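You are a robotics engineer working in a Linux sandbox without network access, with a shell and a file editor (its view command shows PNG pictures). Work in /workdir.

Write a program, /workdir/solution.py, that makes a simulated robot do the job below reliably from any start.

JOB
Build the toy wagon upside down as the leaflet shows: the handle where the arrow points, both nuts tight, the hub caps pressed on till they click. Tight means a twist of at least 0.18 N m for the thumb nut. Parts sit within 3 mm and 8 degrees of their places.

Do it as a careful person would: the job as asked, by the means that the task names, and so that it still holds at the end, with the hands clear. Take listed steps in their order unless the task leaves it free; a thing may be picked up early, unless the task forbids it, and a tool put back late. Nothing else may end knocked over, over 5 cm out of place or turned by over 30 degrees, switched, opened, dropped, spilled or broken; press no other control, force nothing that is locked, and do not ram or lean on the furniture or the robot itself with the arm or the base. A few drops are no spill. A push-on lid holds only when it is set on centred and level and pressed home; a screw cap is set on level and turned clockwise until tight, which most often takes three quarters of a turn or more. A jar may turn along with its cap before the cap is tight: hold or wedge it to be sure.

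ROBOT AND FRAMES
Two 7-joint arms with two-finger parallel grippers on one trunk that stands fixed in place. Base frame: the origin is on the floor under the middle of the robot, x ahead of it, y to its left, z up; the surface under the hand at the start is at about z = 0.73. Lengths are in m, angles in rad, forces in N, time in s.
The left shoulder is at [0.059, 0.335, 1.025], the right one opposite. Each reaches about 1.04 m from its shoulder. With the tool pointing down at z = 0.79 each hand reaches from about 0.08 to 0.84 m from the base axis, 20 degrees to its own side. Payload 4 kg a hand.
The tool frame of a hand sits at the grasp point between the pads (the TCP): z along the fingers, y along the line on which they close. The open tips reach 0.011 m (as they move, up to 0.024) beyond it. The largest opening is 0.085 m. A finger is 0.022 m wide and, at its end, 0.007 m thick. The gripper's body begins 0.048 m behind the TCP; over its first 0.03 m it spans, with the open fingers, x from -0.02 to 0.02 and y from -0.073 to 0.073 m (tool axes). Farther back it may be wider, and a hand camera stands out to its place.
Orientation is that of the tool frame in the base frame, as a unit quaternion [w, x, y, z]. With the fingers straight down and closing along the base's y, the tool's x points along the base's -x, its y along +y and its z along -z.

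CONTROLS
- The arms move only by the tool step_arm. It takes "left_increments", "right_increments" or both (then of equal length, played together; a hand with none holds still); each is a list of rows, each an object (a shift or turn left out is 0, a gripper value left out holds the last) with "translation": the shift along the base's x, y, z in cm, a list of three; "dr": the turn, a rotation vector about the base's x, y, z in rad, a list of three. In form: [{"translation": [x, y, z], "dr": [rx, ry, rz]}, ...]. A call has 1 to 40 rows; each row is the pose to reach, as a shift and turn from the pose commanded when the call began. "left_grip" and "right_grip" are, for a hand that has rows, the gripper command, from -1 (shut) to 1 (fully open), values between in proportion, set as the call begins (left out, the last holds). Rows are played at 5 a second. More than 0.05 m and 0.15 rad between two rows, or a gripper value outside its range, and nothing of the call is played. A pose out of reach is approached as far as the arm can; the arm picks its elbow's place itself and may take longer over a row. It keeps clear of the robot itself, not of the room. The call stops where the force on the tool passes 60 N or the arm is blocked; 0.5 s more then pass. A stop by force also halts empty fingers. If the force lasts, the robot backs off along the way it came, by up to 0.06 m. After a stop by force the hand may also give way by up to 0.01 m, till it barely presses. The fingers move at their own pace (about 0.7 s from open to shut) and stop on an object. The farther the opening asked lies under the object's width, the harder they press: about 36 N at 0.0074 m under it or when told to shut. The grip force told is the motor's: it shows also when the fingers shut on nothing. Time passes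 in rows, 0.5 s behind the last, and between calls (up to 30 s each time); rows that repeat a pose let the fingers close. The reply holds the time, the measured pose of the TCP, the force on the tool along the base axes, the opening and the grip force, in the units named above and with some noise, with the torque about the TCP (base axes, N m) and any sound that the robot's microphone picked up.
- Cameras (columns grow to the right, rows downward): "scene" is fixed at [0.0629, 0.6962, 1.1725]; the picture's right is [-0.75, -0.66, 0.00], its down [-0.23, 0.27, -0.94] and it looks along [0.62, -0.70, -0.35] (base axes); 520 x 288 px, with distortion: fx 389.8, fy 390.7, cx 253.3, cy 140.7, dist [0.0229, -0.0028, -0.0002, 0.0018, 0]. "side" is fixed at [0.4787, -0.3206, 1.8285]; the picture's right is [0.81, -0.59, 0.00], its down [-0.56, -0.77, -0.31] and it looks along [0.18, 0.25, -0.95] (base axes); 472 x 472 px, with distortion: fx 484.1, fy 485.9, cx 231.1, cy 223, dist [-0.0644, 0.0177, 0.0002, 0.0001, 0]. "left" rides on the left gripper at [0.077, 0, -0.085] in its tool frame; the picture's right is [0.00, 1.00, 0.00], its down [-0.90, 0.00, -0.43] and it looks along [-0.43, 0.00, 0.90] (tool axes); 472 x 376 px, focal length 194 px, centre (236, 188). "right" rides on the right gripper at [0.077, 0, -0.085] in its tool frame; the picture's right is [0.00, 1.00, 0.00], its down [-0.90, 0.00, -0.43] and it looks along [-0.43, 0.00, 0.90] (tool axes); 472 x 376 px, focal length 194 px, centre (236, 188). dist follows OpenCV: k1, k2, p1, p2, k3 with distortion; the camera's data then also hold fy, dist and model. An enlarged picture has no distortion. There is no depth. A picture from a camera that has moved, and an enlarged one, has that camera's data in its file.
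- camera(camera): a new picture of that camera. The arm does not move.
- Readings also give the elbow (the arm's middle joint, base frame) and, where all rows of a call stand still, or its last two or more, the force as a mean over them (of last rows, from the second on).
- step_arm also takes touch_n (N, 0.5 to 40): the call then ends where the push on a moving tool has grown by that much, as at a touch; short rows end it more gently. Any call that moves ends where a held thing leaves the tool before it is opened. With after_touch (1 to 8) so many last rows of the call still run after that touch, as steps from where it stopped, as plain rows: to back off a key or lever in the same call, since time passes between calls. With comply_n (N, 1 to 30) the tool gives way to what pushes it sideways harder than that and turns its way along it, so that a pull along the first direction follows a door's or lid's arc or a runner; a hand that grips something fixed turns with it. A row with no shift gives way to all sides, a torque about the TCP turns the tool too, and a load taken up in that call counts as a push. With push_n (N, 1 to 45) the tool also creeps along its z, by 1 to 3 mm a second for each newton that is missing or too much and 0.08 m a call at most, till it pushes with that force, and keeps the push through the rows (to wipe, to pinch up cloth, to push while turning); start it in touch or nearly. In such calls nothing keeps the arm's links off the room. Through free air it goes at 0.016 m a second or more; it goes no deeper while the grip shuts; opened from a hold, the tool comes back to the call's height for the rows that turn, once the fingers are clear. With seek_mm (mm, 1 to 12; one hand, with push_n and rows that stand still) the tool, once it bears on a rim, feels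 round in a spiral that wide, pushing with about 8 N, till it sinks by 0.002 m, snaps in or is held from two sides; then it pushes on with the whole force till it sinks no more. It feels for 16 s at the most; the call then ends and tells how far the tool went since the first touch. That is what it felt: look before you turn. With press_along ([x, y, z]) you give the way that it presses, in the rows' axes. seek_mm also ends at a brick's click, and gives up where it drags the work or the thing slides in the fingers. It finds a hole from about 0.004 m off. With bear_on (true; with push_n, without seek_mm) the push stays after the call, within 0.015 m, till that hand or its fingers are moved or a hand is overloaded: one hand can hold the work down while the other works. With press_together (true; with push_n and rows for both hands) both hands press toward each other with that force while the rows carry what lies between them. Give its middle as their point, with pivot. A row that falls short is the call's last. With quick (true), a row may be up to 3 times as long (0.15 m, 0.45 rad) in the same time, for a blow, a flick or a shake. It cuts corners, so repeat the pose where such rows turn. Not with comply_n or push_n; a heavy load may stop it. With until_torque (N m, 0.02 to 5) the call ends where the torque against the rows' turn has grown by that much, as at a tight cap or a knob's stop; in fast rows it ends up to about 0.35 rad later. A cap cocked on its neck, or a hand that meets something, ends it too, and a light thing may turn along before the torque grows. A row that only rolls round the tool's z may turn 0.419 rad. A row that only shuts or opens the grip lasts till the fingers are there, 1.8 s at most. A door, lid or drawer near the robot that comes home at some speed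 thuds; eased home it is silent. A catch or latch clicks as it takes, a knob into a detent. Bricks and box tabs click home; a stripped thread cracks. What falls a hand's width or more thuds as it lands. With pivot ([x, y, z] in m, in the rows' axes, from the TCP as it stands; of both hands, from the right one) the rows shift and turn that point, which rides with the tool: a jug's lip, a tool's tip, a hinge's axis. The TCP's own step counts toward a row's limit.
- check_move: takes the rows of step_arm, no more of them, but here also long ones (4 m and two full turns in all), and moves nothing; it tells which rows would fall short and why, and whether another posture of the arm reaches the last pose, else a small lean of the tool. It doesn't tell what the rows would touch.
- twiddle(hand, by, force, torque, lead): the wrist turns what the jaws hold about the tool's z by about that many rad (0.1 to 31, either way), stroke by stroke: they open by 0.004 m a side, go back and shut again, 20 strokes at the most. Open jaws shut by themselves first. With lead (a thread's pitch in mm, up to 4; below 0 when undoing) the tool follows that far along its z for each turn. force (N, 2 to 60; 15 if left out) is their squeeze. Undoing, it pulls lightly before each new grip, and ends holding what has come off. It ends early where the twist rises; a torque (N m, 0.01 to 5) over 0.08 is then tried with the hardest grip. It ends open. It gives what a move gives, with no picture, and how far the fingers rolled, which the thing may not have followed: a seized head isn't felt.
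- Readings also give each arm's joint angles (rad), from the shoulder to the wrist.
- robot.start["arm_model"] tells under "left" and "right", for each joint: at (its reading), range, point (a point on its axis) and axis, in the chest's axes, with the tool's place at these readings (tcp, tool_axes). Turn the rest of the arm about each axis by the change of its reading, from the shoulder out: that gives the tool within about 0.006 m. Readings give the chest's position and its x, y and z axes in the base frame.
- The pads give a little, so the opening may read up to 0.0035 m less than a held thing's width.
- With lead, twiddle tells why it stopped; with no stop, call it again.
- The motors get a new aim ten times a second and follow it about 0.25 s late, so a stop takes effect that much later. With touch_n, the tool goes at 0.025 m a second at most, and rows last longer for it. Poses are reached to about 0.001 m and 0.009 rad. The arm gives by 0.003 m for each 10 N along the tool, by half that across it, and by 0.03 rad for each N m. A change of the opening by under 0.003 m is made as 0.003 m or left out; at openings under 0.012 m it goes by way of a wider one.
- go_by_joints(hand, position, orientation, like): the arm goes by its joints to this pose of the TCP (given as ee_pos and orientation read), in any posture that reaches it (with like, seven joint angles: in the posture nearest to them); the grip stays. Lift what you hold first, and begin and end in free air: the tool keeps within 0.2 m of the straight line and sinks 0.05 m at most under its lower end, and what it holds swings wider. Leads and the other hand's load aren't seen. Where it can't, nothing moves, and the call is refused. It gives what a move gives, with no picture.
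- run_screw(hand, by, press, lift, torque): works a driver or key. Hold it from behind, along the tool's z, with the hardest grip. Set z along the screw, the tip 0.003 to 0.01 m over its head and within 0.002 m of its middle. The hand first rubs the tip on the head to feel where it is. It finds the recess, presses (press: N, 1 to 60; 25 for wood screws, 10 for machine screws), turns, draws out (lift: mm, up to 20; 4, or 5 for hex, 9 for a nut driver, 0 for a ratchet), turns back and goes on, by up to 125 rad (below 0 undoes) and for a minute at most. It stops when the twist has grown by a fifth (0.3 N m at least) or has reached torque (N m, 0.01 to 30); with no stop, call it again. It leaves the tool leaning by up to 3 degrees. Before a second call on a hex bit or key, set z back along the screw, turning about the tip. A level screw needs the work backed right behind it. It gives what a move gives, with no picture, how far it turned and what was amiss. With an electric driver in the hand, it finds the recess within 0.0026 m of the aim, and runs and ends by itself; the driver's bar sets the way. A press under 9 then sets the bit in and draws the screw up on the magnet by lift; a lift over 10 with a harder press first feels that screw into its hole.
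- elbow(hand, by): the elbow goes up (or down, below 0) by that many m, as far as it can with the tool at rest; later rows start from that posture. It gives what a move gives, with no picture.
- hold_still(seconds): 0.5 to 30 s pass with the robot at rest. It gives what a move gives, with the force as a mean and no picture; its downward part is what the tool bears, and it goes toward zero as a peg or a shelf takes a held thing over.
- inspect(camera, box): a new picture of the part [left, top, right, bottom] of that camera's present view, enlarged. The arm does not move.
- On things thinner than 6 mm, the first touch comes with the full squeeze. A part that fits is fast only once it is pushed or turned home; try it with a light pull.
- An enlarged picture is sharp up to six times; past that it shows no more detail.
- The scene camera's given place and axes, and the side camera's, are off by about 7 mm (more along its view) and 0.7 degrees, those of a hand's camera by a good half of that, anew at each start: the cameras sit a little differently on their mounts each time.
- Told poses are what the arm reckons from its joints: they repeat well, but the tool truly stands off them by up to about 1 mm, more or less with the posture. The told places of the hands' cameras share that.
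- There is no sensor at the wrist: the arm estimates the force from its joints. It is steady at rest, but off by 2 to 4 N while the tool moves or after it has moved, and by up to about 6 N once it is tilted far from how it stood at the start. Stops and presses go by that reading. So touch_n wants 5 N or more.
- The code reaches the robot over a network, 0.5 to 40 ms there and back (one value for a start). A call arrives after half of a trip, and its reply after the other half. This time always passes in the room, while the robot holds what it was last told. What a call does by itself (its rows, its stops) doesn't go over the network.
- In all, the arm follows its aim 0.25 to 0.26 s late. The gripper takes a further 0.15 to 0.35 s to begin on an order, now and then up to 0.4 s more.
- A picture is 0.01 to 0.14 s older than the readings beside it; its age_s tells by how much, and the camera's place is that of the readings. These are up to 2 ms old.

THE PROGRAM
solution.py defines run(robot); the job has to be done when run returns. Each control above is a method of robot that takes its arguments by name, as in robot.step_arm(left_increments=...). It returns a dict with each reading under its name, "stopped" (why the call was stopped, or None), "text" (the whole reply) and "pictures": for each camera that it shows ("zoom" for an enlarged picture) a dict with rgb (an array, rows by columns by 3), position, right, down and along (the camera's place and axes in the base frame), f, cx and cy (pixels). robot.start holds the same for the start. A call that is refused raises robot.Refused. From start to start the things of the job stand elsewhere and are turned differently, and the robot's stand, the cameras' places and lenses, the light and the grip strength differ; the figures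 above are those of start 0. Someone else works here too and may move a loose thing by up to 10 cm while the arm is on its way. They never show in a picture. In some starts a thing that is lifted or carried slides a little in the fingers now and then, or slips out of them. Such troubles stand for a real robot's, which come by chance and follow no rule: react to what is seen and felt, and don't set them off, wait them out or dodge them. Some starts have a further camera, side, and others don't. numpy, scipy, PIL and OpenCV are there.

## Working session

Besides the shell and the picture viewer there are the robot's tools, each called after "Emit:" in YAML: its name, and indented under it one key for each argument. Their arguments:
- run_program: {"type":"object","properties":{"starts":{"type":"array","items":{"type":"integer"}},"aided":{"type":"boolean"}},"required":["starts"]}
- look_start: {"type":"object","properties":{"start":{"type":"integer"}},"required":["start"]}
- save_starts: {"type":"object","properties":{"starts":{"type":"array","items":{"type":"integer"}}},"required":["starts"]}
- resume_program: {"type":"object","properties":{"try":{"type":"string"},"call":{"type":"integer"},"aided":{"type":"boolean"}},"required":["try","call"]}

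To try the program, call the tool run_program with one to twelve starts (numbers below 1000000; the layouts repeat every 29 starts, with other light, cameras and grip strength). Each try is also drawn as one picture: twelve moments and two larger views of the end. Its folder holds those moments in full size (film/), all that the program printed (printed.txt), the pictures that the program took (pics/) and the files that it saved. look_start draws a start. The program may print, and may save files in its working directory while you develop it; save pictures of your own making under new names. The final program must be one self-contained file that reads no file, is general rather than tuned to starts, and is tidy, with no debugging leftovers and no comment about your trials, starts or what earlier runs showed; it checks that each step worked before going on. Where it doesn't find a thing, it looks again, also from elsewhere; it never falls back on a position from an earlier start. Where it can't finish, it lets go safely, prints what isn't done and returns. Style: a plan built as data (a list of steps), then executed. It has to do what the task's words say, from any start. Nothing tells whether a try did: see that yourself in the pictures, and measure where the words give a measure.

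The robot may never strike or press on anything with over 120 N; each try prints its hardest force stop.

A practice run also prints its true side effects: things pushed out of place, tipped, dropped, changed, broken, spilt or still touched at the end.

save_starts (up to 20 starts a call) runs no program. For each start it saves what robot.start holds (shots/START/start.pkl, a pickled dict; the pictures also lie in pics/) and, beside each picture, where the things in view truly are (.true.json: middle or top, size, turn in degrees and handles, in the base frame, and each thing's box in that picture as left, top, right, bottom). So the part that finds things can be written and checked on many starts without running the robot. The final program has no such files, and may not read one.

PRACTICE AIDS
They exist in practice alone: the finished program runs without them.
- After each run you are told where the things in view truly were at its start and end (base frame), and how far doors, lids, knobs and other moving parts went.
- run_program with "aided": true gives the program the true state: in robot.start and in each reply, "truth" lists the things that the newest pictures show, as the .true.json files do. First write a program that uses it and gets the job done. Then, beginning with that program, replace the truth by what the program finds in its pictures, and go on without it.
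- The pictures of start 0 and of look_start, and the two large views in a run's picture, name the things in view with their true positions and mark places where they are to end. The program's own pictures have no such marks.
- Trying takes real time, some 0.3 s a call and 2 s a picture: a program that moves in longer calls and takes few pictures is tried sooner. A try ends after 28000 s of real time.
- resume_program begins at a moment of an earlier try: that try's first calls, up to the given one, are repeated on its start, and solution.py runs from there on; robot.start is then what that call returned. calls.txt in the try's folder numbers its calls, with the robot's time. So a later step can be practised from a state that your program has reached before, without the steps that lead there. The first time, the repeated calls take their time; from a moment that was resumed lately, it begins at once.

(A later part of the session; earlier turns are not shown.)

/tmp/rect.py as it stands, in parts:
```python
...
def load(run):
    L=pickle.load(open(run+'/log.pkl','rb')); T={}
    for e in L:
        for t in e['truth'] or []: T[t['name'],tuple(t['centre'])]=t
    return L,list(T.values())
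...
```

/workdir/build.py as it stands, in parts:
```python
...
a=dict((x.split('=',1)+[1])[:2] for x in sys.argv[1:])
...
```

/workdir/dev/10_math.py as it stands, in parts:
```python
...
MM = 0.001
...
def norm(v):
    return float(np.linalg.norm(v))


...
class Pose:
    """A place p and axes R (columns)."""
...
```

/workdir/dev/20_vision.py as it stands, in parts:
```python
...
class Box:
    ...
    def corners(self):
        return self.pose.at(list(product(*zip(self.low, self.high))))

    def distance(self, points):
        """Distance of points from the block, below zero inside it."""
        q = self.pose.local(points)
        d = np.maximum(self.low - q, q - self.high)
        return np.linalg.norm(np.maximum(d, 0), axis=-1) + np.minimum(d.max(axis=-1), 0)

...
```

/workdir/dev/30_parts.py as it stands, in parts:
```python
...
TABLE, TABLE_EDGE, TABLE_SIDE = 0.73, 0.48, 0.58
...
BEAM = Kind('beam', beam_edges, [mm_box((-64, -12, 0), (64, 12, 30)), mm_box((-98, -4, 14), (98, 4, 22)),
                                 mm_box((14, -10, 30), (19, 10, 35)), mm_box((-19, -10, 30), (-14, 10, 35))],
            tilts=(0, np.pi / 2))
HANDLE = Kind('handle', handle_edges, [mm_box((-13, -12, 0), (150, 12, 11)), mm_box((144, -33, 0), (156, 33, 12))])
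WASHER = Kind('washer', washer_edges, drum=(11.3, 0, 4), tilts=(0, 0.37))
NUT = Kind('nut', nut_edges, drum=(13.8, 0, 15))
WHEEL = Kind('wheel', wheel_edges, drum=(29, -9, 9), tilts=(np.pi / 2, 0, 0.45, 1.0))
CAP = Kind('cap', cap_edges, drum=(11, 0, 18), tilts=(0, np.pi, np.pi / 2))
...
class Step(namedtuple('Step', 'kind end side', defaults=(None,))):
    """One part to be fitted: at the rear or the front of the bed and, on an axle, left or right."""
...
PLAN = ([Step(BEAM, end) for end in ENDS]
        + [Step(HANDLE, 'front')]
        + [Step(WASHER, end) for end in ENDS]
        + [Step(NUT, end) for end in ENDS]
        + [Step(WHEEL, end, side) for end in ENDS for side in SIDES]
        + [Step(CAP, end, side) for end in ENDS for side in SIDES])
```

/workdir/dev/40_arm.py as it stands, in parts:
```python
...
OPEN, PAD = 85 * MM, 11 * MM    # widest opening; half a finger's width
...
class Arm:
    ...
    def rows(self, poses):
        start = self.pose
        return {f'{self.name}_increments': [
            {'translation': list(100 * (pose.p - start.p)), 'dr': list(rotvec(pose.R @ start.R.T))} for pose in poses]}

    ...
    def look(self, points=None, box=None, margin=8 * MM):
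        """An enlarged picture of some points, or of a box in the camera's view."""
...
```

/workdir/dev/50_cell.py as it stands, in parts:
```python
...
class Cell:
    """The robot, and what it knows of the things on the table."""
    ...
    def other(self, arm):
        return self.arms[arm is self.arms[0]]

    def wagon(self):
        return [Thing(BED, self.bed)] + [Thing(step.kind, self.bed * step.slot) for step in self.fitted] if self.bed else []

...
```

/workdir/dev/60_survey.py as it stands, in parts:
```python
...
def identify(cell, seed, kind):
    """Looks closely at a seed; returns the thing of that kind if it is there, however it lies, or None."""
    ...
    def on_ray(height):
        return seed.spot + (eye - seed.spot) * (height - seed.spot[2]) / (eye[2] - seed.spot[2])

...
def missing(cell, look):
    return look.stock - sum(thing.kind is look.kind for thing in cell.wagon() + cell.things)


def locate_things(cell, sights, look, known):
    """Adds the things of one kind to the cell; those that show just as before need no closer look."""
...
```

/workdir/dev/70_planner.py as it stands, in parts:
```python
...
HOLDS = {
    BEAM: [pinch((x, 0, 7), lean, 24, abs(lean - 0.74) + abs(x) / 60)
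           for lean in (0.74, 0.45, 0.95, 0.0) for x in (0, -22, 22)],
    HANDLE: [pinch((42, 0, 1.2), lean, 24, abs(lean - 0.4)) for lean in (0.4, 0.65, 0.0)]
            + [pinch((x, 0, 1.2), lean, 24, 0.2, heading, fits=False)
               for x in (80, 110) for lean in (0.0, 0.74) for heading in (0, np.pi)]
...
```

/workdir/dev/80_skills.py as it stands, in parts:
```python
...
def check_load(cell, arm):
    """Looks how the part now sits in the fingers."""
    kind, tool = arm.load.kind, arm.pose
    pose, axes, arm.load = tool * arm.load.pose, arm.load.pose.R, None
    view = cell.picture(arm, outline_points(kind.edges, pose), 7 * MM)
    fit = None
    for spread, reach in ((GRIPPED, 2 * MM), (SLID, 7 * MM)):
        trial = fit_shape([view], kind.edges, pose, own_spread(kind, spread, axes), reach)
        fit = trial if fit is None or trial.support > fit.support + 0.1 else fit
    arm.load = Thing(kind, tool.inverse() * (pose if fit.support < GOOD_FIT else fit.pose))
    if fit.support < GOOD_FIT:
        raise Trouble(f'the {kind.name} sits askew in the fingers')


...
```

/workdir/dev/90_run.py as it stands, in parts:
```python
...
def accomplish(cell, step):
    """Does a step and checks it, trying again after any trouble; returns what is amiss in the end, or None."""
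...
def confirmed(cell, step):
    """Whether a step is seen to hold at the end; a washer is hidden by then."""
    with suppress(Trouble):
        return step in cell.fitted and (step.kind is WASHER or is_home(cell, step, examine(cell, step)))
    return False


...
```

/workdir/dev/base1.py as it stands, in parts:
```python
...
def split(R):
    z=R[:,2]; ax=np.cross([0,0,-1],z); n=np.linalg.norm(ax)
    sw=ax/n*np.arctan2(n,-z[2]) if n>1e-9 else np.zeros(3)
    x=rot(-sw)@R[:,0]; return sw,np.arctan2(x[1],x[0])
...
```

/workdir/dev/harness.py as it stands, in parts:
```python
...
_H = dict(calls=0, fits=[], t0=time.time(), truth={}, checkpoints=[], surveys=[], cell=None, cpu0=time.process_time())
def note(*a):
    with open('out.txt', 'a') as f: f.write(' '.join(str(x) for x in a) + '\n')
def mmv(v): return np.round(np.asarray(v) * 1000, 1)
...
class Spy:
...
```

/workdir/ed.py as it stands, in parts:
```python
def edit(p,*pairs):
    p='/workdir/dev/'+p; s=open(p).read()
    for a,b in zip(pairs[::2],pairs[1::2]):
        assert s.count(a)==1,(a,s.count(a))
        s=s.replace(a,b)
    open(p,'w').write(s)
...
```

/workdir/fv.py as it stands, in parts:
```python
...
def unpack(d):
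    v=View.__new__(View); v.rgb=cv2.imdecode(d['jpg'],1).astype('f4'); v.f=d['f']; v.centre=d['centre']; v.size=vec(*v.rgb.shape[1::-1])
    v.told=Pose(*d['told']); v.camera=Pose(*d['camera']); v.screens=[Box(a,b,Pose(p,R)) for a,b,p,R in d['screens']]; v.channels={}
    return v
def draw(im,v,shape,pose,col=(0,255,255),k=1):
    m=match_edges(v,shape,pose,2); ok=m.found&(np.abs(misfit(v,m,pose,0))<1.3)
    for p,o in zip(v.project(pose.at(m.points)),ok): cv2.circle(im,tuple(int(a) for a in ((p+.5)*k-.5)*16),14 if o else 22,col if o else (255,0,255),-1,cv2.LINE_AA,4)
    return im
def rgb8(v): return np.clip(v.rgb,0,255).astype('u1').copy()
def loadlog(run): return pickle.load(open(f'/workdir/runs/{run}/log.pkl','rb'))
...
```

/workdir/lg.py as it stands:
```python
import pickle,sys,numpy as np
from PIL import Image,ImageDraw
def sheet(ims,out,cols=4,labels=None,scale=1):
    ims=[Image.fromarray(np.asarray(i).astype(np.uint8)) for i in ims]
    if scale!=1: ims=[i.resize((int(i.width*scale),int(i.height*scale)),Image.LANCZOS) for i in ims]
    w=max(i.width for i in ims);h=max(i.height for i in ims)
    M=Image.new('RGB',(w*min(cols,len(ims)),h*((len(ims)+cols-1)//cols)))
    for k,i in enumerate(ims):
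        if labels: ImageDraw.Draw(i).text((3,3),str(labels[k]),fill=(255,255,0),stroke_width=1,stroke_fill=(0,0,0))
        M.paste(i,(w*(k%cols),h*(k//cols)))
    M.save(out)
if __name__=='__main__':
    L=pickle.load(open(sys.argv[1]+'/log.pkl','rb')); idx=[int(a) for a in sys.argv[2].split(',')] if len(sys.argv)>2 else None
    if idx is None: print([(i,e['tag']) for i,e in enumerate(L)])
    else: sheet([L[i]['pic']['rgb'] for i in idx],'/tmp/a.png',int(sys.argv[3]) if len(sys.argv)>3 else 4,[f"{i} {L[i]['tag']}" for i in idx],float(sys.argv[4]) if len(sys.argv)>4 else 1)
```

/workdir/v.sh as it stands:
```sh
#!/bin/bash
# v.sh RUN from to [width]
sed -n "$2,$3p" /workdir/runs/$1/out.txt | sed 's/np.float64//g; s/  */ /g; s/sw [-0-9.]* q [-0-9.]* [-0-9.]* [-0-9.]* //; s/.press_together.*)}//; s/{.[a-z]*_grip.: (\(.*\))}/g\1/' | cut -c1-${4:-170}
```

```bash
cd /workdir && cat dev/60_survey.py; ./v.sh 026_start77 170 215 200
```

```text
# ---------------------------------------------------------------- finding things

# How a kind of thing shows from above: its colour, the length and width of that patch, and how many there are.
Look = namedtuple('Look', 'kind colour length width stock')
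# A patch of a thing's colour: how full it is, whose camera saw it, where the ray through it meets the table,
# and the direction of its length.
Seed = namedtuple('Seed', 'strength arm spot yaw')

BED_LOOK = Look(BED, 'arrow', 70 * MM, 28 * MM, 1)
LOOKS = [Look(WHEEL, 'black', 62 * MM, 62 * MM, 4), Look(HANDLE, 'wood', 156 * MM, 25 * MM, 1),
         Look(BEAM, 'wood', 132 * MM, 27 * MM, 2), Look(CAP, 'red', 22 * MM, 22 * MM, 4),
         Look(RACK, 'warm', 120 * MM, 52 * MM, 2), Look(STAND, 'warm', 90 * MM, 39 * MM, 1),
         Look(NUT, 'warm', 27 * MM, 27 * MM, 2), Look(WASHER, 'ring', 22 * MM, 22 * MM, 2)]
LOOKOUTS = [vec(0.1, -0.13, 0), vec(0.15, 0.1, 0), vec(-0.07, 0.08, 0)]   # from where the left hand parks
SURE_FIT = 0.77


def rings(rgb, radius):
    """For each pixel, how much it looks like the middle of a ring: an even face, unlike its hole and its surroundings."""
    def around(share):
        return np.stack([cv2.warpAffine(rgb, np.column_stack([np.eye(2), share * radius * way]), rgb.shape[1::-1])
                         for way in circle(1.0, 0.0, None, count=12).points[:, :2]])

    face = around(0.6).mean(axis=0)
    hole, uneven, outside = (np.linalg.norm(around(share) - face, axis=-1) for share in (0.2, 0.6, 1.35))
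    rim = np.tanh(np.minimum(outside[:6], outside[6:]) / 20).mean(axis=0)
    return 2 * rim * np.tanh(hole.mean(axis=0) / 50) / (1 + uneven.mean(axis=0) / 15)


def overview(arm):
    """A wide picture of the table, and masks of the colours in it."""
    left = 56 + 35 * arm.side
    view = arm.look(box=[left, 0, left + 360, 287])
    pixels = np.stack(np.meshgrid(*map(np.arange, view.size)), axis=-1)
    x, y, _ = np.moveaxis(view.on_level(pixels, TABLE), -1, 0)
    table = (x > TABLE_EDGE - 0.02) & (np.abs(y) < TABLE_SIDE)
    table &= ~view.covered([box.grown(2 * MM).moved(arm.pose) for box in finger_boxes(arm.opening)])
    balance = 150 / np.median(view.rgb[table], axis=0)
    arm.gain = arm.gain * balance
    view.rgb *= balance
    rgb = cv2.GaussianBlur(view.rgb, (0, 0), 0.6)
    hue, saturation, value = cv2.split(cv2.cvtColor(rgb, cv2.COLOR_RGB2HSV))
    vivid = (saturation > 0.28) & (saturation * value > 20)
    warm, green = vivid & (hue > 14) & (hue < 68), vivid & (hue > 90) & (hue < 180)
    deck = cv2.morphologyEx(green.astype(np.uint8), cv2.MORPH_CLOSE, np.ones((35, 35), np.uint8)) > 0
    masks = {'arrow': deck & ~vivid & (value > 130), 'black': (saturation < 0.4) & (value < 62), 'wood': warm & (value > 150),
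             'red': vivid & ((hue < 14) | (hue > 335)), 'warm': warm,
             'ring': rings(rgb, WASHER.drum[0] * view.f / (view.camera.p[2] - TABLE)) * ~cv2.dilate(green.astype(np.uint8), None).astype(bool)}
    return view, {colour: mask * table for colour, mask in masks.items()}


def seeds(arm, view, mask, look):
    """The patches in a mask that fill the outline of a kind of thing, and not the band round it."""
    scale = view.f / (view.camera.p[2] - TABLE - 0.015)
    reach = int((0.55 * look.length + 0.012) * scale)
    u, v = np.mgrid[-reach:reach + 1, -reach:reach + 1][::-1] / scale
    ways = [level(angle)[:2] for angle in np.arange(36 if look.length > look.width else 1) * np.pi / 36]
    scores = []
    for c, s in ways:
        box = np.maximum(np.abs(u * c + v * s) - look.length / 2, np.abs(v * c - u * s) - look.width / 2)
        out = box if len(ways) > 1 else np.hypot(u, v) - look.width / 2
        inside, band = out < 0, (out > 0) & (out < 9 * MM)
        kernel = inside / inside.sum() - band / band.sum()
        scores.append(mask if look.colour == 'ring' else
                      cv2.filter2D(mask.astype(np.float32), -1, kernel, borderType=cv2.BORDER_CONSTANT))
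    best, apart = cv2.GaussianBlur(np.max(scores, axis=0), (0, 0), 1), int(look.width * scale) | 1
    found = []
    for row, column in np.argwhere((best > 0.2) & (best == cv2.dilate(best, np.ones((apart, apart), np.uint8)))):
        way = ways[np.argmax([score[row, column] for score in scores])]
        spot, along = view.on_level(vec(column, row) + [(0, 0), way], TABLE)
        found.append(Seed(best[row, column] - 0.5 * norm((spot - view.camera.p)[:2]), arm, spot, bearing(along - spot)))
    return found


def identify(cell, seed, kind):
    """Looks closely at a seed; returns the thing of that kind if it is there, however it lies, or None."""
    eye = (seed.arm.pose * HAND_CAMERA).p

    def on_ray(height):
        return seed.spot + (eye - seed.spot) * (height - seed.spot[2]) / (eye[2] - seed.spot[2])

    def shape(eye):
        return ragged(kind.edges(eye), (0.3 * MM + 0.006 * kind.radius) * (kind is not BED))

    def unusual(fit):
        return abs(angle_between(fit.pose.z, Z) - kind.tilts[0]) > 0.1

    def rating(fit):
        return fit.merit - 16 * unusual(fit)

    shelves = [box for thing in cell.wagon() + cell.things if kind in HOLDS and thing.kind in (BED, RACK, STAND)
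               for box in thing.boxes if box.high[2] <= DECK and box.distance(on_ray(TABLE + box.high[2])) < MM]
    groups = []
    for tilt in kind.tilts:
        flat_on = abs(np.sin(tilt)) < 0.1   # else it reaches down past rails and ridges
        floor = TABLE + max((box.high[2] for box in shelves if flat_on or box.low[2] == 0), default=0)
        if kind.drum is None:
            fans = [seed.yaw + end + np.arange(-3, 4) * 0.04 for end in (0, np.pi)]
        else:
            fans = [[0.0]] if flat_on else np.arange(36).reshape(6, 6) * np.pi / 18
        spot = on_ray(kind.resting(seed.spot, tilt, 0, floor).at(kind.middle)[2])
        groups += [[kind.resting(spot, tilt, yaw, floor) for yaw in fan] for fan in fans]
    points = np.concatenate([outline_points(kind.edges, pose) for group in groups for pose in group[::6]])
    view = cell.picture(seed.arm, points, 10 * MM, [] if kind is BED else cell.neighbours(Thing(kind, groups[0][0])))
    priors = [slide_to_edges(view, shape, group, 7 * MM + 0.08 * max(np.ptp(points, axis=0))) for group in groups]
    fit = max((fit_shape([view], shape, prior, lying_spread(kind, prior), 0) for prior in priors), key=rating)
    fit = max(fit, fit_shape([view], shape, fit.pose, lying_spread(kind, fit.pose), 10 * MM), key=rating)
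    askew = fit_shape([view], shape, fit.pose, own_spread(kind, LEANING, fit.pose.R), 0)
    fit = askew if askew.support > max(fit.support + 0.1, 0.85) else fit
    thing = Thing(kind, fit.pose, seed)
    doubt = 0.05 * unusual(fit) + 0.2 * sum(miss.kind is kind and norm(miss.middle - thing.middle) < 0.015 for miss in cell.misses)
    shown = fit.count / sum(edge.facing.sum() for edge in shape(fit.pose.local(eye)))
    return thing if fit.support > SURE_FIT + doubt and shown > 0.35 else None


def find_leaflet(sights):
    """The leaflet stands behind the parts, its foot a long, straight, white edge; returns a list of it, or none."""
    poses = [upright(vec(x, y, TABLE), yaw) for x, y, yaw in
             product(np.arange(0.8, 1.12, 0.004), np.arange(-0.24, 0.25, 0.02), np.arange(-0.4, 0.41, 0.02))]
    foot = np.stack([np.linspace(vec(side, -0.2, 0), vec(side, 0.2, 0), 30) for side in (5 * MM, -5 * MM)])
    points, steps = np.stack([pose.at(foot) for pose in poses], axis=1), []
    for view, _ in sights.values():
        paper, table = view.sample('light', view.project(points))
        steps.append(np.tanh((paper - table) / 30) * (paper > 160) * (table > 90) * view.shows(points[0]))
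    scores = np.max(steps, axis=0).mean(axis=1)
    return [Thing(LEAFLET, poses[scores.argmax()])] if scores.max() > 0.85 else []


def locate_bed(cell, sights):
    """Finds the bed's arrow with each camera, and notes by how much the two disagree; tells whether it did."""
    seen = {}
    for arm, (view, masks) in sights.items():
        for seed in sorted(seeds(arm, view, masks['arrow'], BED_LOOK), key=lambda seed: -seed.strength)[:2]:
            bed = identify(cell, seed, BED)
            if bed:
                seen[arm] = bed.pose
                break
    if seen:
        cell.bed = flat(upright(np.mean([pose.p - arm.bias for arm, pose in seen.items()], axis=0),
                                bearing(sum(pose.x for pose in seen.values()))))
    for arm, pose in seen.items():
        arm.bias = pose.p - cell.bed.p
    return bool(seen)


def missing(cell, look):
    return look.stock - sum(thing.kind is look.kind for thing in cell.wagon() + cell.things)


def locate_things(cell, sights, look, known):
    """Adds the things of one kind to the cell; those that show just as before need no closer look."""
    explained = [box.grown(3 * MM) for thing in cell.wagon() + cell.things for box in thing.boxes
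                 if thing.kind is not BED and {thing.kind, look.kind} not in ({STAND, WASHER}, {RACK, WHEEL})]
    patches = [seed for arm, (view, masks) in sights.items()
               for seed in seeds(arm, view, masks[look.colour] * ~view.covered(explained), look)]
    cell.things += [thing for thing in known if thing.kind is look.kind and thing.seed and any(
        thing.seed.arm is seed.arm and norm(thing.seed.spot - seed.spot) < 3 * MM
        and abs(np.sin(thing.seed.yaw - seed.yaw)) < 0.1 for seed in patches)]
    for seed in sorted(patches, key=lambda seed: -seed.strength)[:3 * look.stock + 2]:
        eye = sights[seed.arm][0].camera.p
        taken = [box for thing in cell.things if thing.kind is look.kind for box in thing.boxes]
        if missing(cell, look) > 0 and not any(box.grown(3 * MM).hides(eye, seed.spot) for box in taken):
            cell.things += filter(None, [identify(cell, seed, look.kind)])


def lookouts(cell):
    """Brings both hands to one lookout after the other, the first being where they park."""
    for arm in cell.arms:
        cell.park(arm)
    yield
    for shift in LOOKOUTS:
        for arm in cell.arms:
            arm.move(arm.park.shifted(shift * (1, arm.side, 1)))
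        yield


def survey(cell):
    """Finds the bed and the things on the table from the parked hands, and from other places while one is missing."""
    looks = LOOKS if all(arm.calibrated for arm in cell.arms) else []
    known, bed_found = cell.things, False
    for count, _ in enumerate(lookouts(cell)):
        sights = {arm: overview(arm) for arm in cell.arms}
        if count == 0:
            cell.things = [thing for thing in known if thing.kind is LEAFLET]
        if not any(thing.kind is LEAFLET for thing in cell.things):
            cell.things += find_leaflet(sights)
        bed_found = bed_found or locate_bed(cell, sights)
        for look in looks:
            if missing(cell, look) > 0:
                locate_things(cell, sights, look, [] if count else known)
        if bed_found and cell.things and not any(missing(cell, look) > 0 for look in looks if look.kind in HOLDS):
            break
    for arm in cell.arms:
        cell.park(arm)
    if not bed_found:
        raise Trouble("the bed's arrow is not in sight")
review [#193 cpu 59 real 402]
 exam2 front handle on=True sup 0.86 n 248 off [-0.8 -0.1 3. ] [-0.1 7.8 0.5]
fit_part rear washer [#195 cpu 59 real 405]
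pick right washer [ 828.5 -209.7 737.9] [1.05, 0.74, 0.0] -> [527.7 -23.3 800. ] [1.81, 0.74, -0.0] score -1.15 [#195 cpu 65 real 415]
 #196 295s grasp 6 r [ 514.9 -300.3 1040.1] F [ 0.8 -1.2 -0.8] w 34.3/0 g-0.19 
 #197 298s travel 11 r [ 824.4 -217.2 805.8] F [ 1.4 -2.2 0.3] w 34.3/0 
 fit29 pick washer_edges sup 0.79 n 72 at [ 828.2 -210.3 738. ] d [-0.3 -0.6 0.1] dr [ 0. -0. 0.]
 id43 washer ok r s 1.00 sup 1.00/89 at [ 827.1 -209.9 740.6] tilt 0.37
TROUBLE pick the washer lies otherwise than it seemed
recover [#199 cpu 66 real 425]
 #200 300s recover 3 r [ 824.5 -217.2 849.9] F [ 1. -0.2 -0.7] w 34.3/0 
 #201 303s travel 11 r [ 514.9 -299.8 1041.2] F [ 1.3 -1.2 -0.9] w 34.3/0 
survey [#201 cpu 66 real 429]
 ov20 x1 ids 2 bed [597.6 -19. ] 3.6 bias [0.3 0. 0.1] ODD washer [ 827.8 -210.3 742.5] err 1 tilt 21/0 TILTED washer [ 827.8 -210.3 742.5] 21
review [#205 cpu 70 real 435]
 exam3 rear washer on=False sup 0.51 n 150 off [1. 0.3 8.6] [0.1 0. 0. ]
fit_part rear washer [#207 cpu 70 real 438]
pick right washer [ 827.1 -209.9 740.6] [-0.52, 0.37, 0.0] -> [527.7 -23.4 800. ] [1.63, 0.74, -0.0] score -3.25 [#207 cpu 75 real 444]
 #208 313s grasp 6 r [ 515.1 -299.7 1041. ] F [ 1.1 -1.1 -0.9] w 34.3/0 g-0.19 
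 #209 316s travel 11 r [ 829. -211. 812.6] F [ 0.7 -1.6 -0.5] w 34.3/0 
 fit30 pick washer_edges sup 0.96 n 71 at [ 827.2 -209.8 737.6] d [ 0.1 0.1 -3. ] dr [-0. 0. 0.]
 #211 319s grasp 13 r [ 828.7 -210.3 769.9] F [ 1.1 -0.3 0.8] w 34.3/0 
 #212 320s grasp 3 r [ 828.6 -211.1 763.6] F [ 1.4 -0.5 0. ] w 34.3/0 
 #213 323s grasp 6 r [ 828.7 -210.9 764.5] F [ 1.8 -0.6 2. ] w 22.4/33 g-1.0 
 #214 324s pick 4 r [ 828.8 -211.1 782.4] F [ 1.5 0.8 -0.3] w 22.4/32 
line_up [#214 cpu 75 real 463]
 #215 326s travel 4 r [ 829.1 -211.4 834. ] F [ 0.8 -1.5 -0.3] w 22.4/33 
 #216 330s travel 21 r [527.8 -31.3 852.2] F [ 0. 0. -0.5] w 22.4/33 REAL 10
 #217 332s travel 3 r [498. -61.2 852. ] F [ 0.5 -0.8 -1. ] w 22.4/33 
 fit31 line_up bed_edges sup 1.00 n 112 at [597. -19. 730.1] d [-0.6 -0. 0.1] dr [-0. -0. 0.1]
 #219 333s travel 3 r [528. -31.2 852.8] F [ 0.6 -1. -0.3] w 22.4/33 
 fit32 check_load washer_edges sup 0.88 n 58 at [527.5 -23.1 826.4] d [ 0. 0.1 -0.6] dr [-0. -0. 0.]
 fit33 check_load washer_edges sup 0.86 n 58 at [527.5 -23.3 826.1] d [ 0. -0.1 -1. ] dr [-9.8 -0.6 0. ]
 #221 334s line_up 3 r [526.9 -32.1 846.6] F [ 0.6 -0.3 0.6] w 22.4/32 
 #222 336s push_on 9 r [527.7 -31.4 834.4] F [-1.2 -0.7 -0.5] w 22.4/33 
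 #223 338s let_go 6 r [527.7 -31.4 834.4] F [-1.3 -0.7 -0.5] w 36.4/0 g-0.14 
 #224 340s let_go 4 r [527.5 -31.4 869.1] F [ 1.4 -2.1 -1.7] w 36.4/0 
survey [#224 cpu 76 real 493]
 #225 344s travel 17 r [ 515.3 -300. 1040.6] F [ 1.1 -0.9 0.3] w 36.4/0 
 #226 347s straighten go_by_joints r [ 514.9 -300. 1040.3] F [ 1.3 -0.8 -1.2] w 36.4/0 
 id49 stand NO r s 0.10 sup 0.65/48 at [ 799.5 -258.5 730.1] tilt 0.00
 ov22 x1 ids 4 bed [597.5 -18.8] 3.6 bias [ 0.4 -0.2 0.1] MISSING {'stand': 1}
review [#232 cpu 80 real 511]
 exam4 rear washer on=True sup 0.88 n 132 off [0.2 0.8 0.2] [-0.2 0.5 -0. ]
fit_part front washer [#234 cpu 80 real 513]
pick right washer [ 825.5 -259.6 737.9] [-0.7, 0.45, -0.0] -> [667.4 -14.4 811. ] [0.24, 0.45, -0.0] score -2.24 [#234 cpu 83 real 517]
```

```bash
cd /workdir && python - <<'E'
exec(open('/workdir/fv.py').read().split("if __name__")[0])
ims=[];lab=[]
L=loadlog('026_start77')
for i in (43,49):
    d=L['ids'][i]; v=unpack(d['view']); ims.append(draw(rgb8(v),v,globals()[d['kind']+'_edges'],Pose(*d['pose']))); lab.append(f"id{i} {d['support']:.2f}")
v=unpack(L['surveys'][23]['view']); ims.append(rgb8(v)); lab.append('ov23')
d=L['fits'][29]; v=unpack(d['view']); ims.append(draw(rgb8(v),v,washer_edges,Pose(*d['pose']))); lab.append('fit29')
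L=loadlog('026_start72'); d=L['exams'][15]
for w in d['views']:
    v=unpack(w); ims.append(draw(rgb8(v),v,beam_edges,Pose(*d['pose']))); lab.append('exam15')
sheet(ims,'/tmp/a.png',3,lab,1.2)
E
```

```text
(no output)
```

View /tmp/a.png

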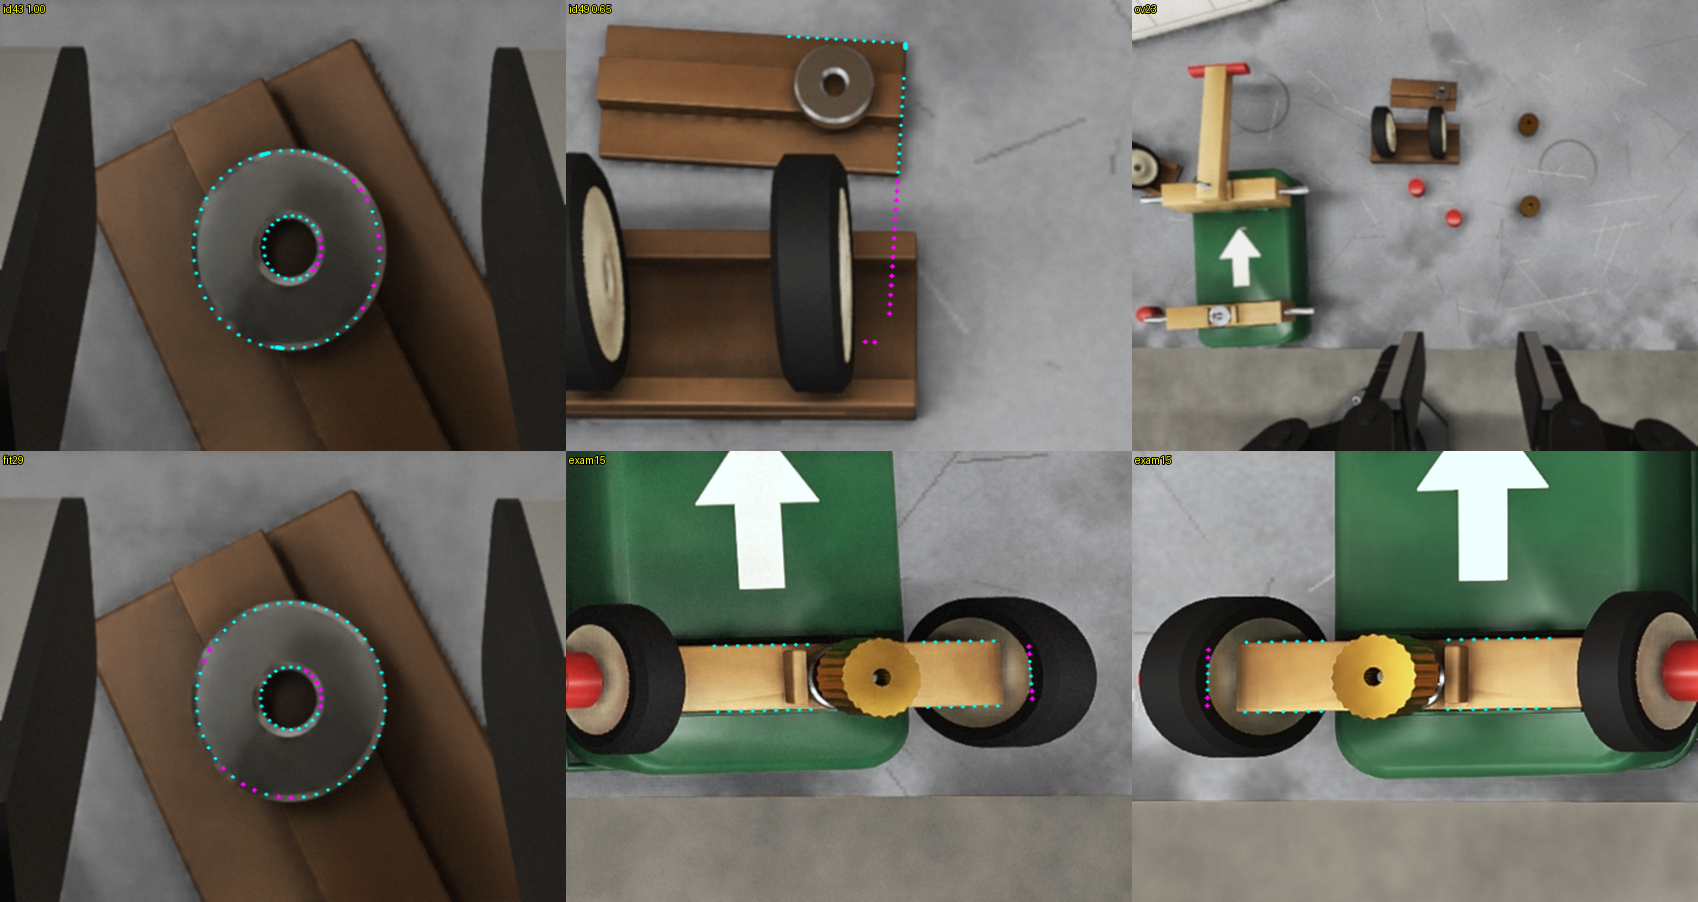

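```bash
cd /workdir && cat build.py ed.py dev/x3.py tr.sh && python - <<'E'
from ed import *
edit('dev/80_skills.py', "trial.support > fit.support + 0.1 else fit", "trial.support > fit.support + 0.22 else fit")
edit('dev/60_survey.py',
"""    groups = []
    for tilt in kind.tilts:
""", """    top = TABLE + max((box.high[2] for box in shelves), default=0)
    may_lean = kind is not WASHER or any(box.distance(on_ray(top)) < kind.radius and box.corners()[:, 2].max() > top + MM
                                         for thing in cell.wagon() + cell.things for box in thing.boxes)
    groups = []
    for tilt in kind.tilts if may_lean else [0]:
""",
"fit = askew if askew.support > max(", "fit = askew if may_lean and askew.support > max(",
"""            if missing(cell, look) > 0:
                locate_things(cell, sights, look, [] if count else known)
        if bed_found and cell.things and not any(missing(cell, look) > 0 for look in looks if look.kind in HOLDS):
""", """            if missing(cell, look) > 0:
                locate_things(cell, sights, look, [] if count else known)
        if bed_found and cell.things and not any(missing(cell, look) > 0 for look in looks):
""",
"""            cell.things += filter(None, [identify(cell, seed, look.kind)])
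""", """            cell.things += filter(None, [identify(cell, seed, look.kind)])
    if look.kind not in HOLDS:   # a fixture stays where it is, also when it no longer shows well
        cell.things += [thing for thing in known if thing.kind is look.kind and not any(
            other.kind is look.kind and norm(other.middle - thing.middle) < 0.04 for other in cell.things)][:missing(cell, look)]
""")
edit('dev/90_run.py', '''at the end; a washer is hidden by then."""''', '''at the end; a beam and its washer are hidden by then, but their nut rests on them."""''',
"(step.kind is WASHER or is_home", "(step.kind in (BEAM, WASHER) or is_home")
E
```

```text
"""build.py [final] [truth] [resume=RUN:index] [exp=file]"""
import sys,glob,pickle
a=dict((x.split('=',1)+[1])[:2] for x in sys.argv[1:])
src=''.join(open(f).read() for f in sorted(glob.glob('/workdir/dev/[0-9][0-9]_*.py')))
if 'final' not in a:
    res=None
    if 'resume' in a:
        run,i=a['resume'].split(':'); C=pickle.load(open(f'/workdir/runs/{run}/log.pkl','rb'))['checkpoints']
        res=C[int(i)] if i.lstrip('-').isdigit() else next(c for c in C if c['step']==i.replace('_',' '))
        print('resume',run,'call',res['call'],res['step'])
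    src+=f"\n\nRESUME = {res!r}\nTRUTH_SURVEY = {'truth' in a}\nFAST = {'fast' in a}\n"+open('/workdir/dev/harness.py').read()
    if 'exp' in a: src+=open('/workdir/dev/'+a['exp']).read()
compile(src,'solution.py','exec')
open(a.get('out','/workdir/solution.py'),'w').write(src)
def edit(p,*pairs):
    p='/workdir/dev/'+p; s=open(p).read()
    for a,b in zip(pairs[::2],pairs[1::2]):
        assert s.count(a)==1,(a,s.count(a))
        s=s.replace(a,b)
    open(p,'w').write(s)
def redef(p,name,new):
    """replace top-level def/class name (up to the next top-level statement after two blank lines)"""
    import re
    p='/workdir/dev/'+p; s=open(p).read()
    m=re.search(r'^(def|class) '+name+r'\b',s,re.M); assert m,name
    e=s.find('\n\n\n',m.start()); e=len(s) if e<0 else e
    s=s[:m.start()]+new.strip('\n')+(s[e:] or '\n')
    open(p,'w').write(s)

def mosaic(cell, out):
    entry = []
    for arm in cell.arms:
        left = 56 + 35 * arm.side; g, arm.gain = arm.gain, np.ones(3)
        whole = pack(arm.look(box=[left, 0, left + 360, 287])); T = _H['last_truth']
        tiles = [((left + 120 * i, 96 * j), pack(arm.look(box=[left + 120 * i, 96 * j, left + 120 * i + 120, 96 * j + 96]))) for i in range(3) for j in range(3)]
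        entry.append(dict(view=whole, tiles=tiles, truth=T, opening=arm.opening, tool=(arm.pose.p, arm.pose.R), mount=arm.mount)); arm.gain = g
    out.append(entry); pickle.dump(out, open('mosaic.pkl', 'wb'))
def experiment(robot):
    cell = Cell(robot); out = []; rng = np.random.default_rng(int(1e4 * robot.start['left_ee_pos'][0]))
    for arm in cell.arms: arm.move(arm.park); arm.straighten()
    survey(cell)
    for arm in cell.arms: calibrate(cell, arm); cell.park(arm)
    survey(cell); mosaic(cell, out); first = [t.pose.p for t in cell.things]
    for kind in (CAP, CAP, CAP, NUT, NUT, WASHER, WHEEL, WHEEL, BEAM, BEAM):
        try:
            options = [(takes(cell, t, arm, hold), t, arm, hold) for t in cell.things if t.kind is kind and min(norm(t.pose.p - p) for p in first) < 0.002 for arm in cell.arms for hold in HOLDS[kind]]
            options = [o for o in options if o[0][1] is not None]
            if not options: continue
            (s, pose), t, arm, hold = max(options, key=lambda o: o[0][0] - o[3].cost)
            pick(cell, Transfer(s, arm, t, pose, hold, pose)); h = rng.uniform(0.0, 0.07)
            arm.move(arm.pose.shifted(h * Z), 0.1); arm.load = None
            arm.play([arm.pose.shifted(k * 0.01 * unit(vec(0, -0.5 * arm.side, 1))) for k in range(1, 6)], grip=arm.opening + 0.015)
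            cell.park(arm); survey(cell)
            T = [x for s in _H['surveys'][-2:] for x in s['truth'] if x['name'].endswith(kind.name)]
            x = min(T, key=lambda x: norm(vec(*x['centre']) - t.middle)); note('DROP', kind.name, 'h %.0f' % (1000 * h + 30), 'moved', mmv(vec(*x['centre']) - t.middle), 'tilt', x['tilt'])
        except Trouble as e:
            recover(cell); survey(cell)
    mosaic(cell, out)
#!/bin/bash
for d in /workdir/runs/$1_*; do echo "== ${d##*start} $(grep '^END' $d/out.txt | cut -d' ' -f4-)"; grep -n 'TROUBLE\|Error\|^mend' $d/out.txt | cut -c1-130 | head -${2:-8}; grep -n ' ov.*\(ODD [^b]\|MISSING\|TILTED\)' $d/out.txt | sed 's/bed.*bias \[[^]]*\]//; s/  */ /g' | cut -c1-170 | head -${3:-3}; doneTraceback (most recent call last):
  File "<stdin>", line 2, in <module>
  File "/workdir/ed.py", line 2, in edit
    p='/workdir/dev/'+p; s=open(p).read()
                           ~~~~^^^
FileNotFoundError: [Errno 2] No such file or directory: '/workdir/dev/dev/80_skills.py'
```

```bash
cd /workdir && python - <<'E'
from ed import *
edit('80_skills.py', "trial.support > fit.support + 0.1 else fit", "trial.support > fit.support + 0.22 else fit")
edit('60_survey.py',
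"""    groups = []
    for tilt in kind.tilts:
""", """    top = TABLE + max((box.high[2] for box in shelves), default=0)
    may_lean = kind is not WASHER or any(box.distance(on_ray(top)) < kind.radius and box.corners()[:, 2].max() > top + MM
                                         for thing in cell.wagon() + cell.things for box in thing.boxes)
    groups = []
    for tilt in kind.tilts if may_lean else [0]:
""",
"fit = askew if askew.support > max(", "fit = askew if may_lean and askew.support > max(",
"""not any(missing(cell, look) > 0 for look in looks if look.kind in HOLDS):
""", """not any(missing(cell, look) > 0 for look in looks):
""",
"""            cell.things += filter(None, [identify(cell, seed, look.kind)])
""", """            cell.things += filter(None, [identify(cell, seed, look.kind)])
    if look.kind not in HOLDS:   # a fixture stays where it is, also when it no longer shows well
        cell.things += [thing for thing in known if thing.kind is look.kind and not any(
            other.kind is look.kind and norm(other.middle - thing.middle) < 0.04 for other in cell.things)][:missing(cell, look)]
""")
edit('90_run.py', '''at the end; a washer is hidden by then."""''', '''at the end; a beam and its washer are hidden by then, under their nut."""''',
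"(step.kind is WASHER or is_home", "(step.kind in (BEAM, WASHER) or is_home")
E
cat > dev/x5.py <<'E'

# drops on purpose, to test the recovery
_INJ = dict(rows=None, todo=None)
_getattr = Spy.__getattr__
def _inj_getattr(s, name):
    f = _getattr(s, name)
    def g(**k):
        cell = _H['cell']; arm = cell and next((a for a in cell.arms if a.load and a.name + '_increments' in k), None)
        if name != 'step_arm' or not arm or _INJ['rows'] is None or arm.name + '_grip' in k: return f(**k)
        key = arm.name + '_increments'; rows = k[key]; n = max(_INJ['rows'], 0)
        if n >= len(rows): _INJ['rows'] -= len(rows); return f(**k)
        _INJ['rows'] = None; zero = dict(translation=[0, 0, 0], dr=[0, 0, 0]); base = rows[n - 1] if n else zero
        if n: f(**{key: rows[:n]})
        rest = [{a: list(np.subtract(r[a], base[a])) for a in r} for r in (rows[n:] + rows[-1:] * 3)[:4]]
        r = f(**{key: rest, arm.name + '_grip': 2 * (arm.opening + 0.006) / OPEN - 1})
        note('TROUBLE INJECTED drop of', arm.load.kind.name, 'at', mmv(r[arm.name + '_ee_pos'])); _INJ['dropped'] = arm.load.kind.name
        return f(**{key: [zero] * 5, arm.name + '_grip': -1.0})
    return g
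Spy.__getattr__ = _inj_getattr
_take_part = take_part
def take_part(cell, step):
    t = _take_part(cell, step)
    if step in _INJ['todo']: _INJ['todo'].remove(step); _INJ['rows'] = int(_INJ['rng'].integers(0, 16))
    return t
_survey2 = survey
def survey(cell):
    _survey2(cell); n = _INJ.pop('dropped', None)
    if n: note('TROUBLE LIES', sorted({(tuple(t['centre']), t['tilt']) for t in _H['seen'] if t['name'].endswith(n)}))
def experiment(robot):
    rng = _INJ['rng'] = np.random.default_rng(int(1e4 * robot.start['left_ee_pos'][0]))
    of = lambda *kinds: [s for s in PLAN if s.kind in kinds]
    _INJ['todo'] = [g[i] for g, n in ((of(BEAM, HANDLE), 1), (of(WASHER, NUT), 1), (of(WHEEL), 1), (of(CAP), 2)) for i in rng.choice(len(g), n, replace=False)]
    cell = Cell(robot)
    for step in PLAN:
        needs = {CAP: Step(WHEEL, step.end, step.side), NUT: Step(WASHER, step.end), WASHER: Step(HANDLE if step.end == 'front' else BEAM, step.end), BEAM: None}.get(step.kind, Step(BEAM, step.end))
        if needs and needs not in cell.fitted: continue
        fault = accomplish(cell, step)
        if fault: print(f'Trouble with the {step}: {fault}.'); note('TROUBLE GAVE UP', step, fault)
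E
python build.py fast exp=x5.py && (OMP_NUM_THREADS=1 python st.py 2>&1 | tail -25)
```

```text
2 ('023_start35', 0) MISSING { 23
5 ('023_start41', 0) MISSING { 24
6 ('023_start41', 1) MISSING {'beam': 1 21
8 ('023_start44', 1) MISSING { 24
11 ('025_start59', 0) MISSING { 24
13 ('025_start63', 0) MISSING { 25
14 ('025_start64', 0) MISSING { 26
17 ('025_start68', 0) MISSING { 25
18 ('025_start69', 0) MISSING { 23
20 ('025_start71', 0) MISSING { 25
bed 44 sup [1. 1. 1.] shown [1. 1. 1.] err [1.25 1.98 2.67]
wheel 88 sup [0.85 0.9  0.99] shown [0.88 0.91 0.93] err [1.47 2.55 3.43]
handle 22 sup [0.99 1.   1.  ] shown [0.94 0.99 1.  ] err [0.84 2.04 2.25]
    near m4 0.69/0.74 t6/0 e307; m13 0.70/0.62 t0/0 e359
beam 43 sup [0.98 1.   1.  ] shown [0.37 0.96 1.  ] err [0.89 1.61 1.95]
cap 88 sup [0.88 0.97 1.  ] shown [0.45 0.8  1.  ] err [1.02 1.48 2.22]
    REJ m2 0.78/1.02 t90/0 e7
    TILT m3 0.88/1.00 t0/88 e1
rack 44 sup [0.97 0.98 0.98] shown [0.45 0.49 0.73] err [0. 0. 0.]
    TILT m2 0.97/0.53 t8/0 e0; m3 1.00/1.00 t9/0 e0
stand 22 sup [0.88 0.91 0.95] shown [0.84 1.   1.  ] err [0. 0. 0.]
nut 44 sup [0.91 0.92 1.  ] shown [0.83 0.83 1.  ] err [1.1  1.67 1.86]
    TILT m14 1.00/0.85 t7/0 e2
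washer 44 sup [0.83 0.87 0.94] shown [0.93 1.   1.  ] err [1.39 2.34 3.07]
    TILT m8 0.94/1.00 t21/170 e1
```

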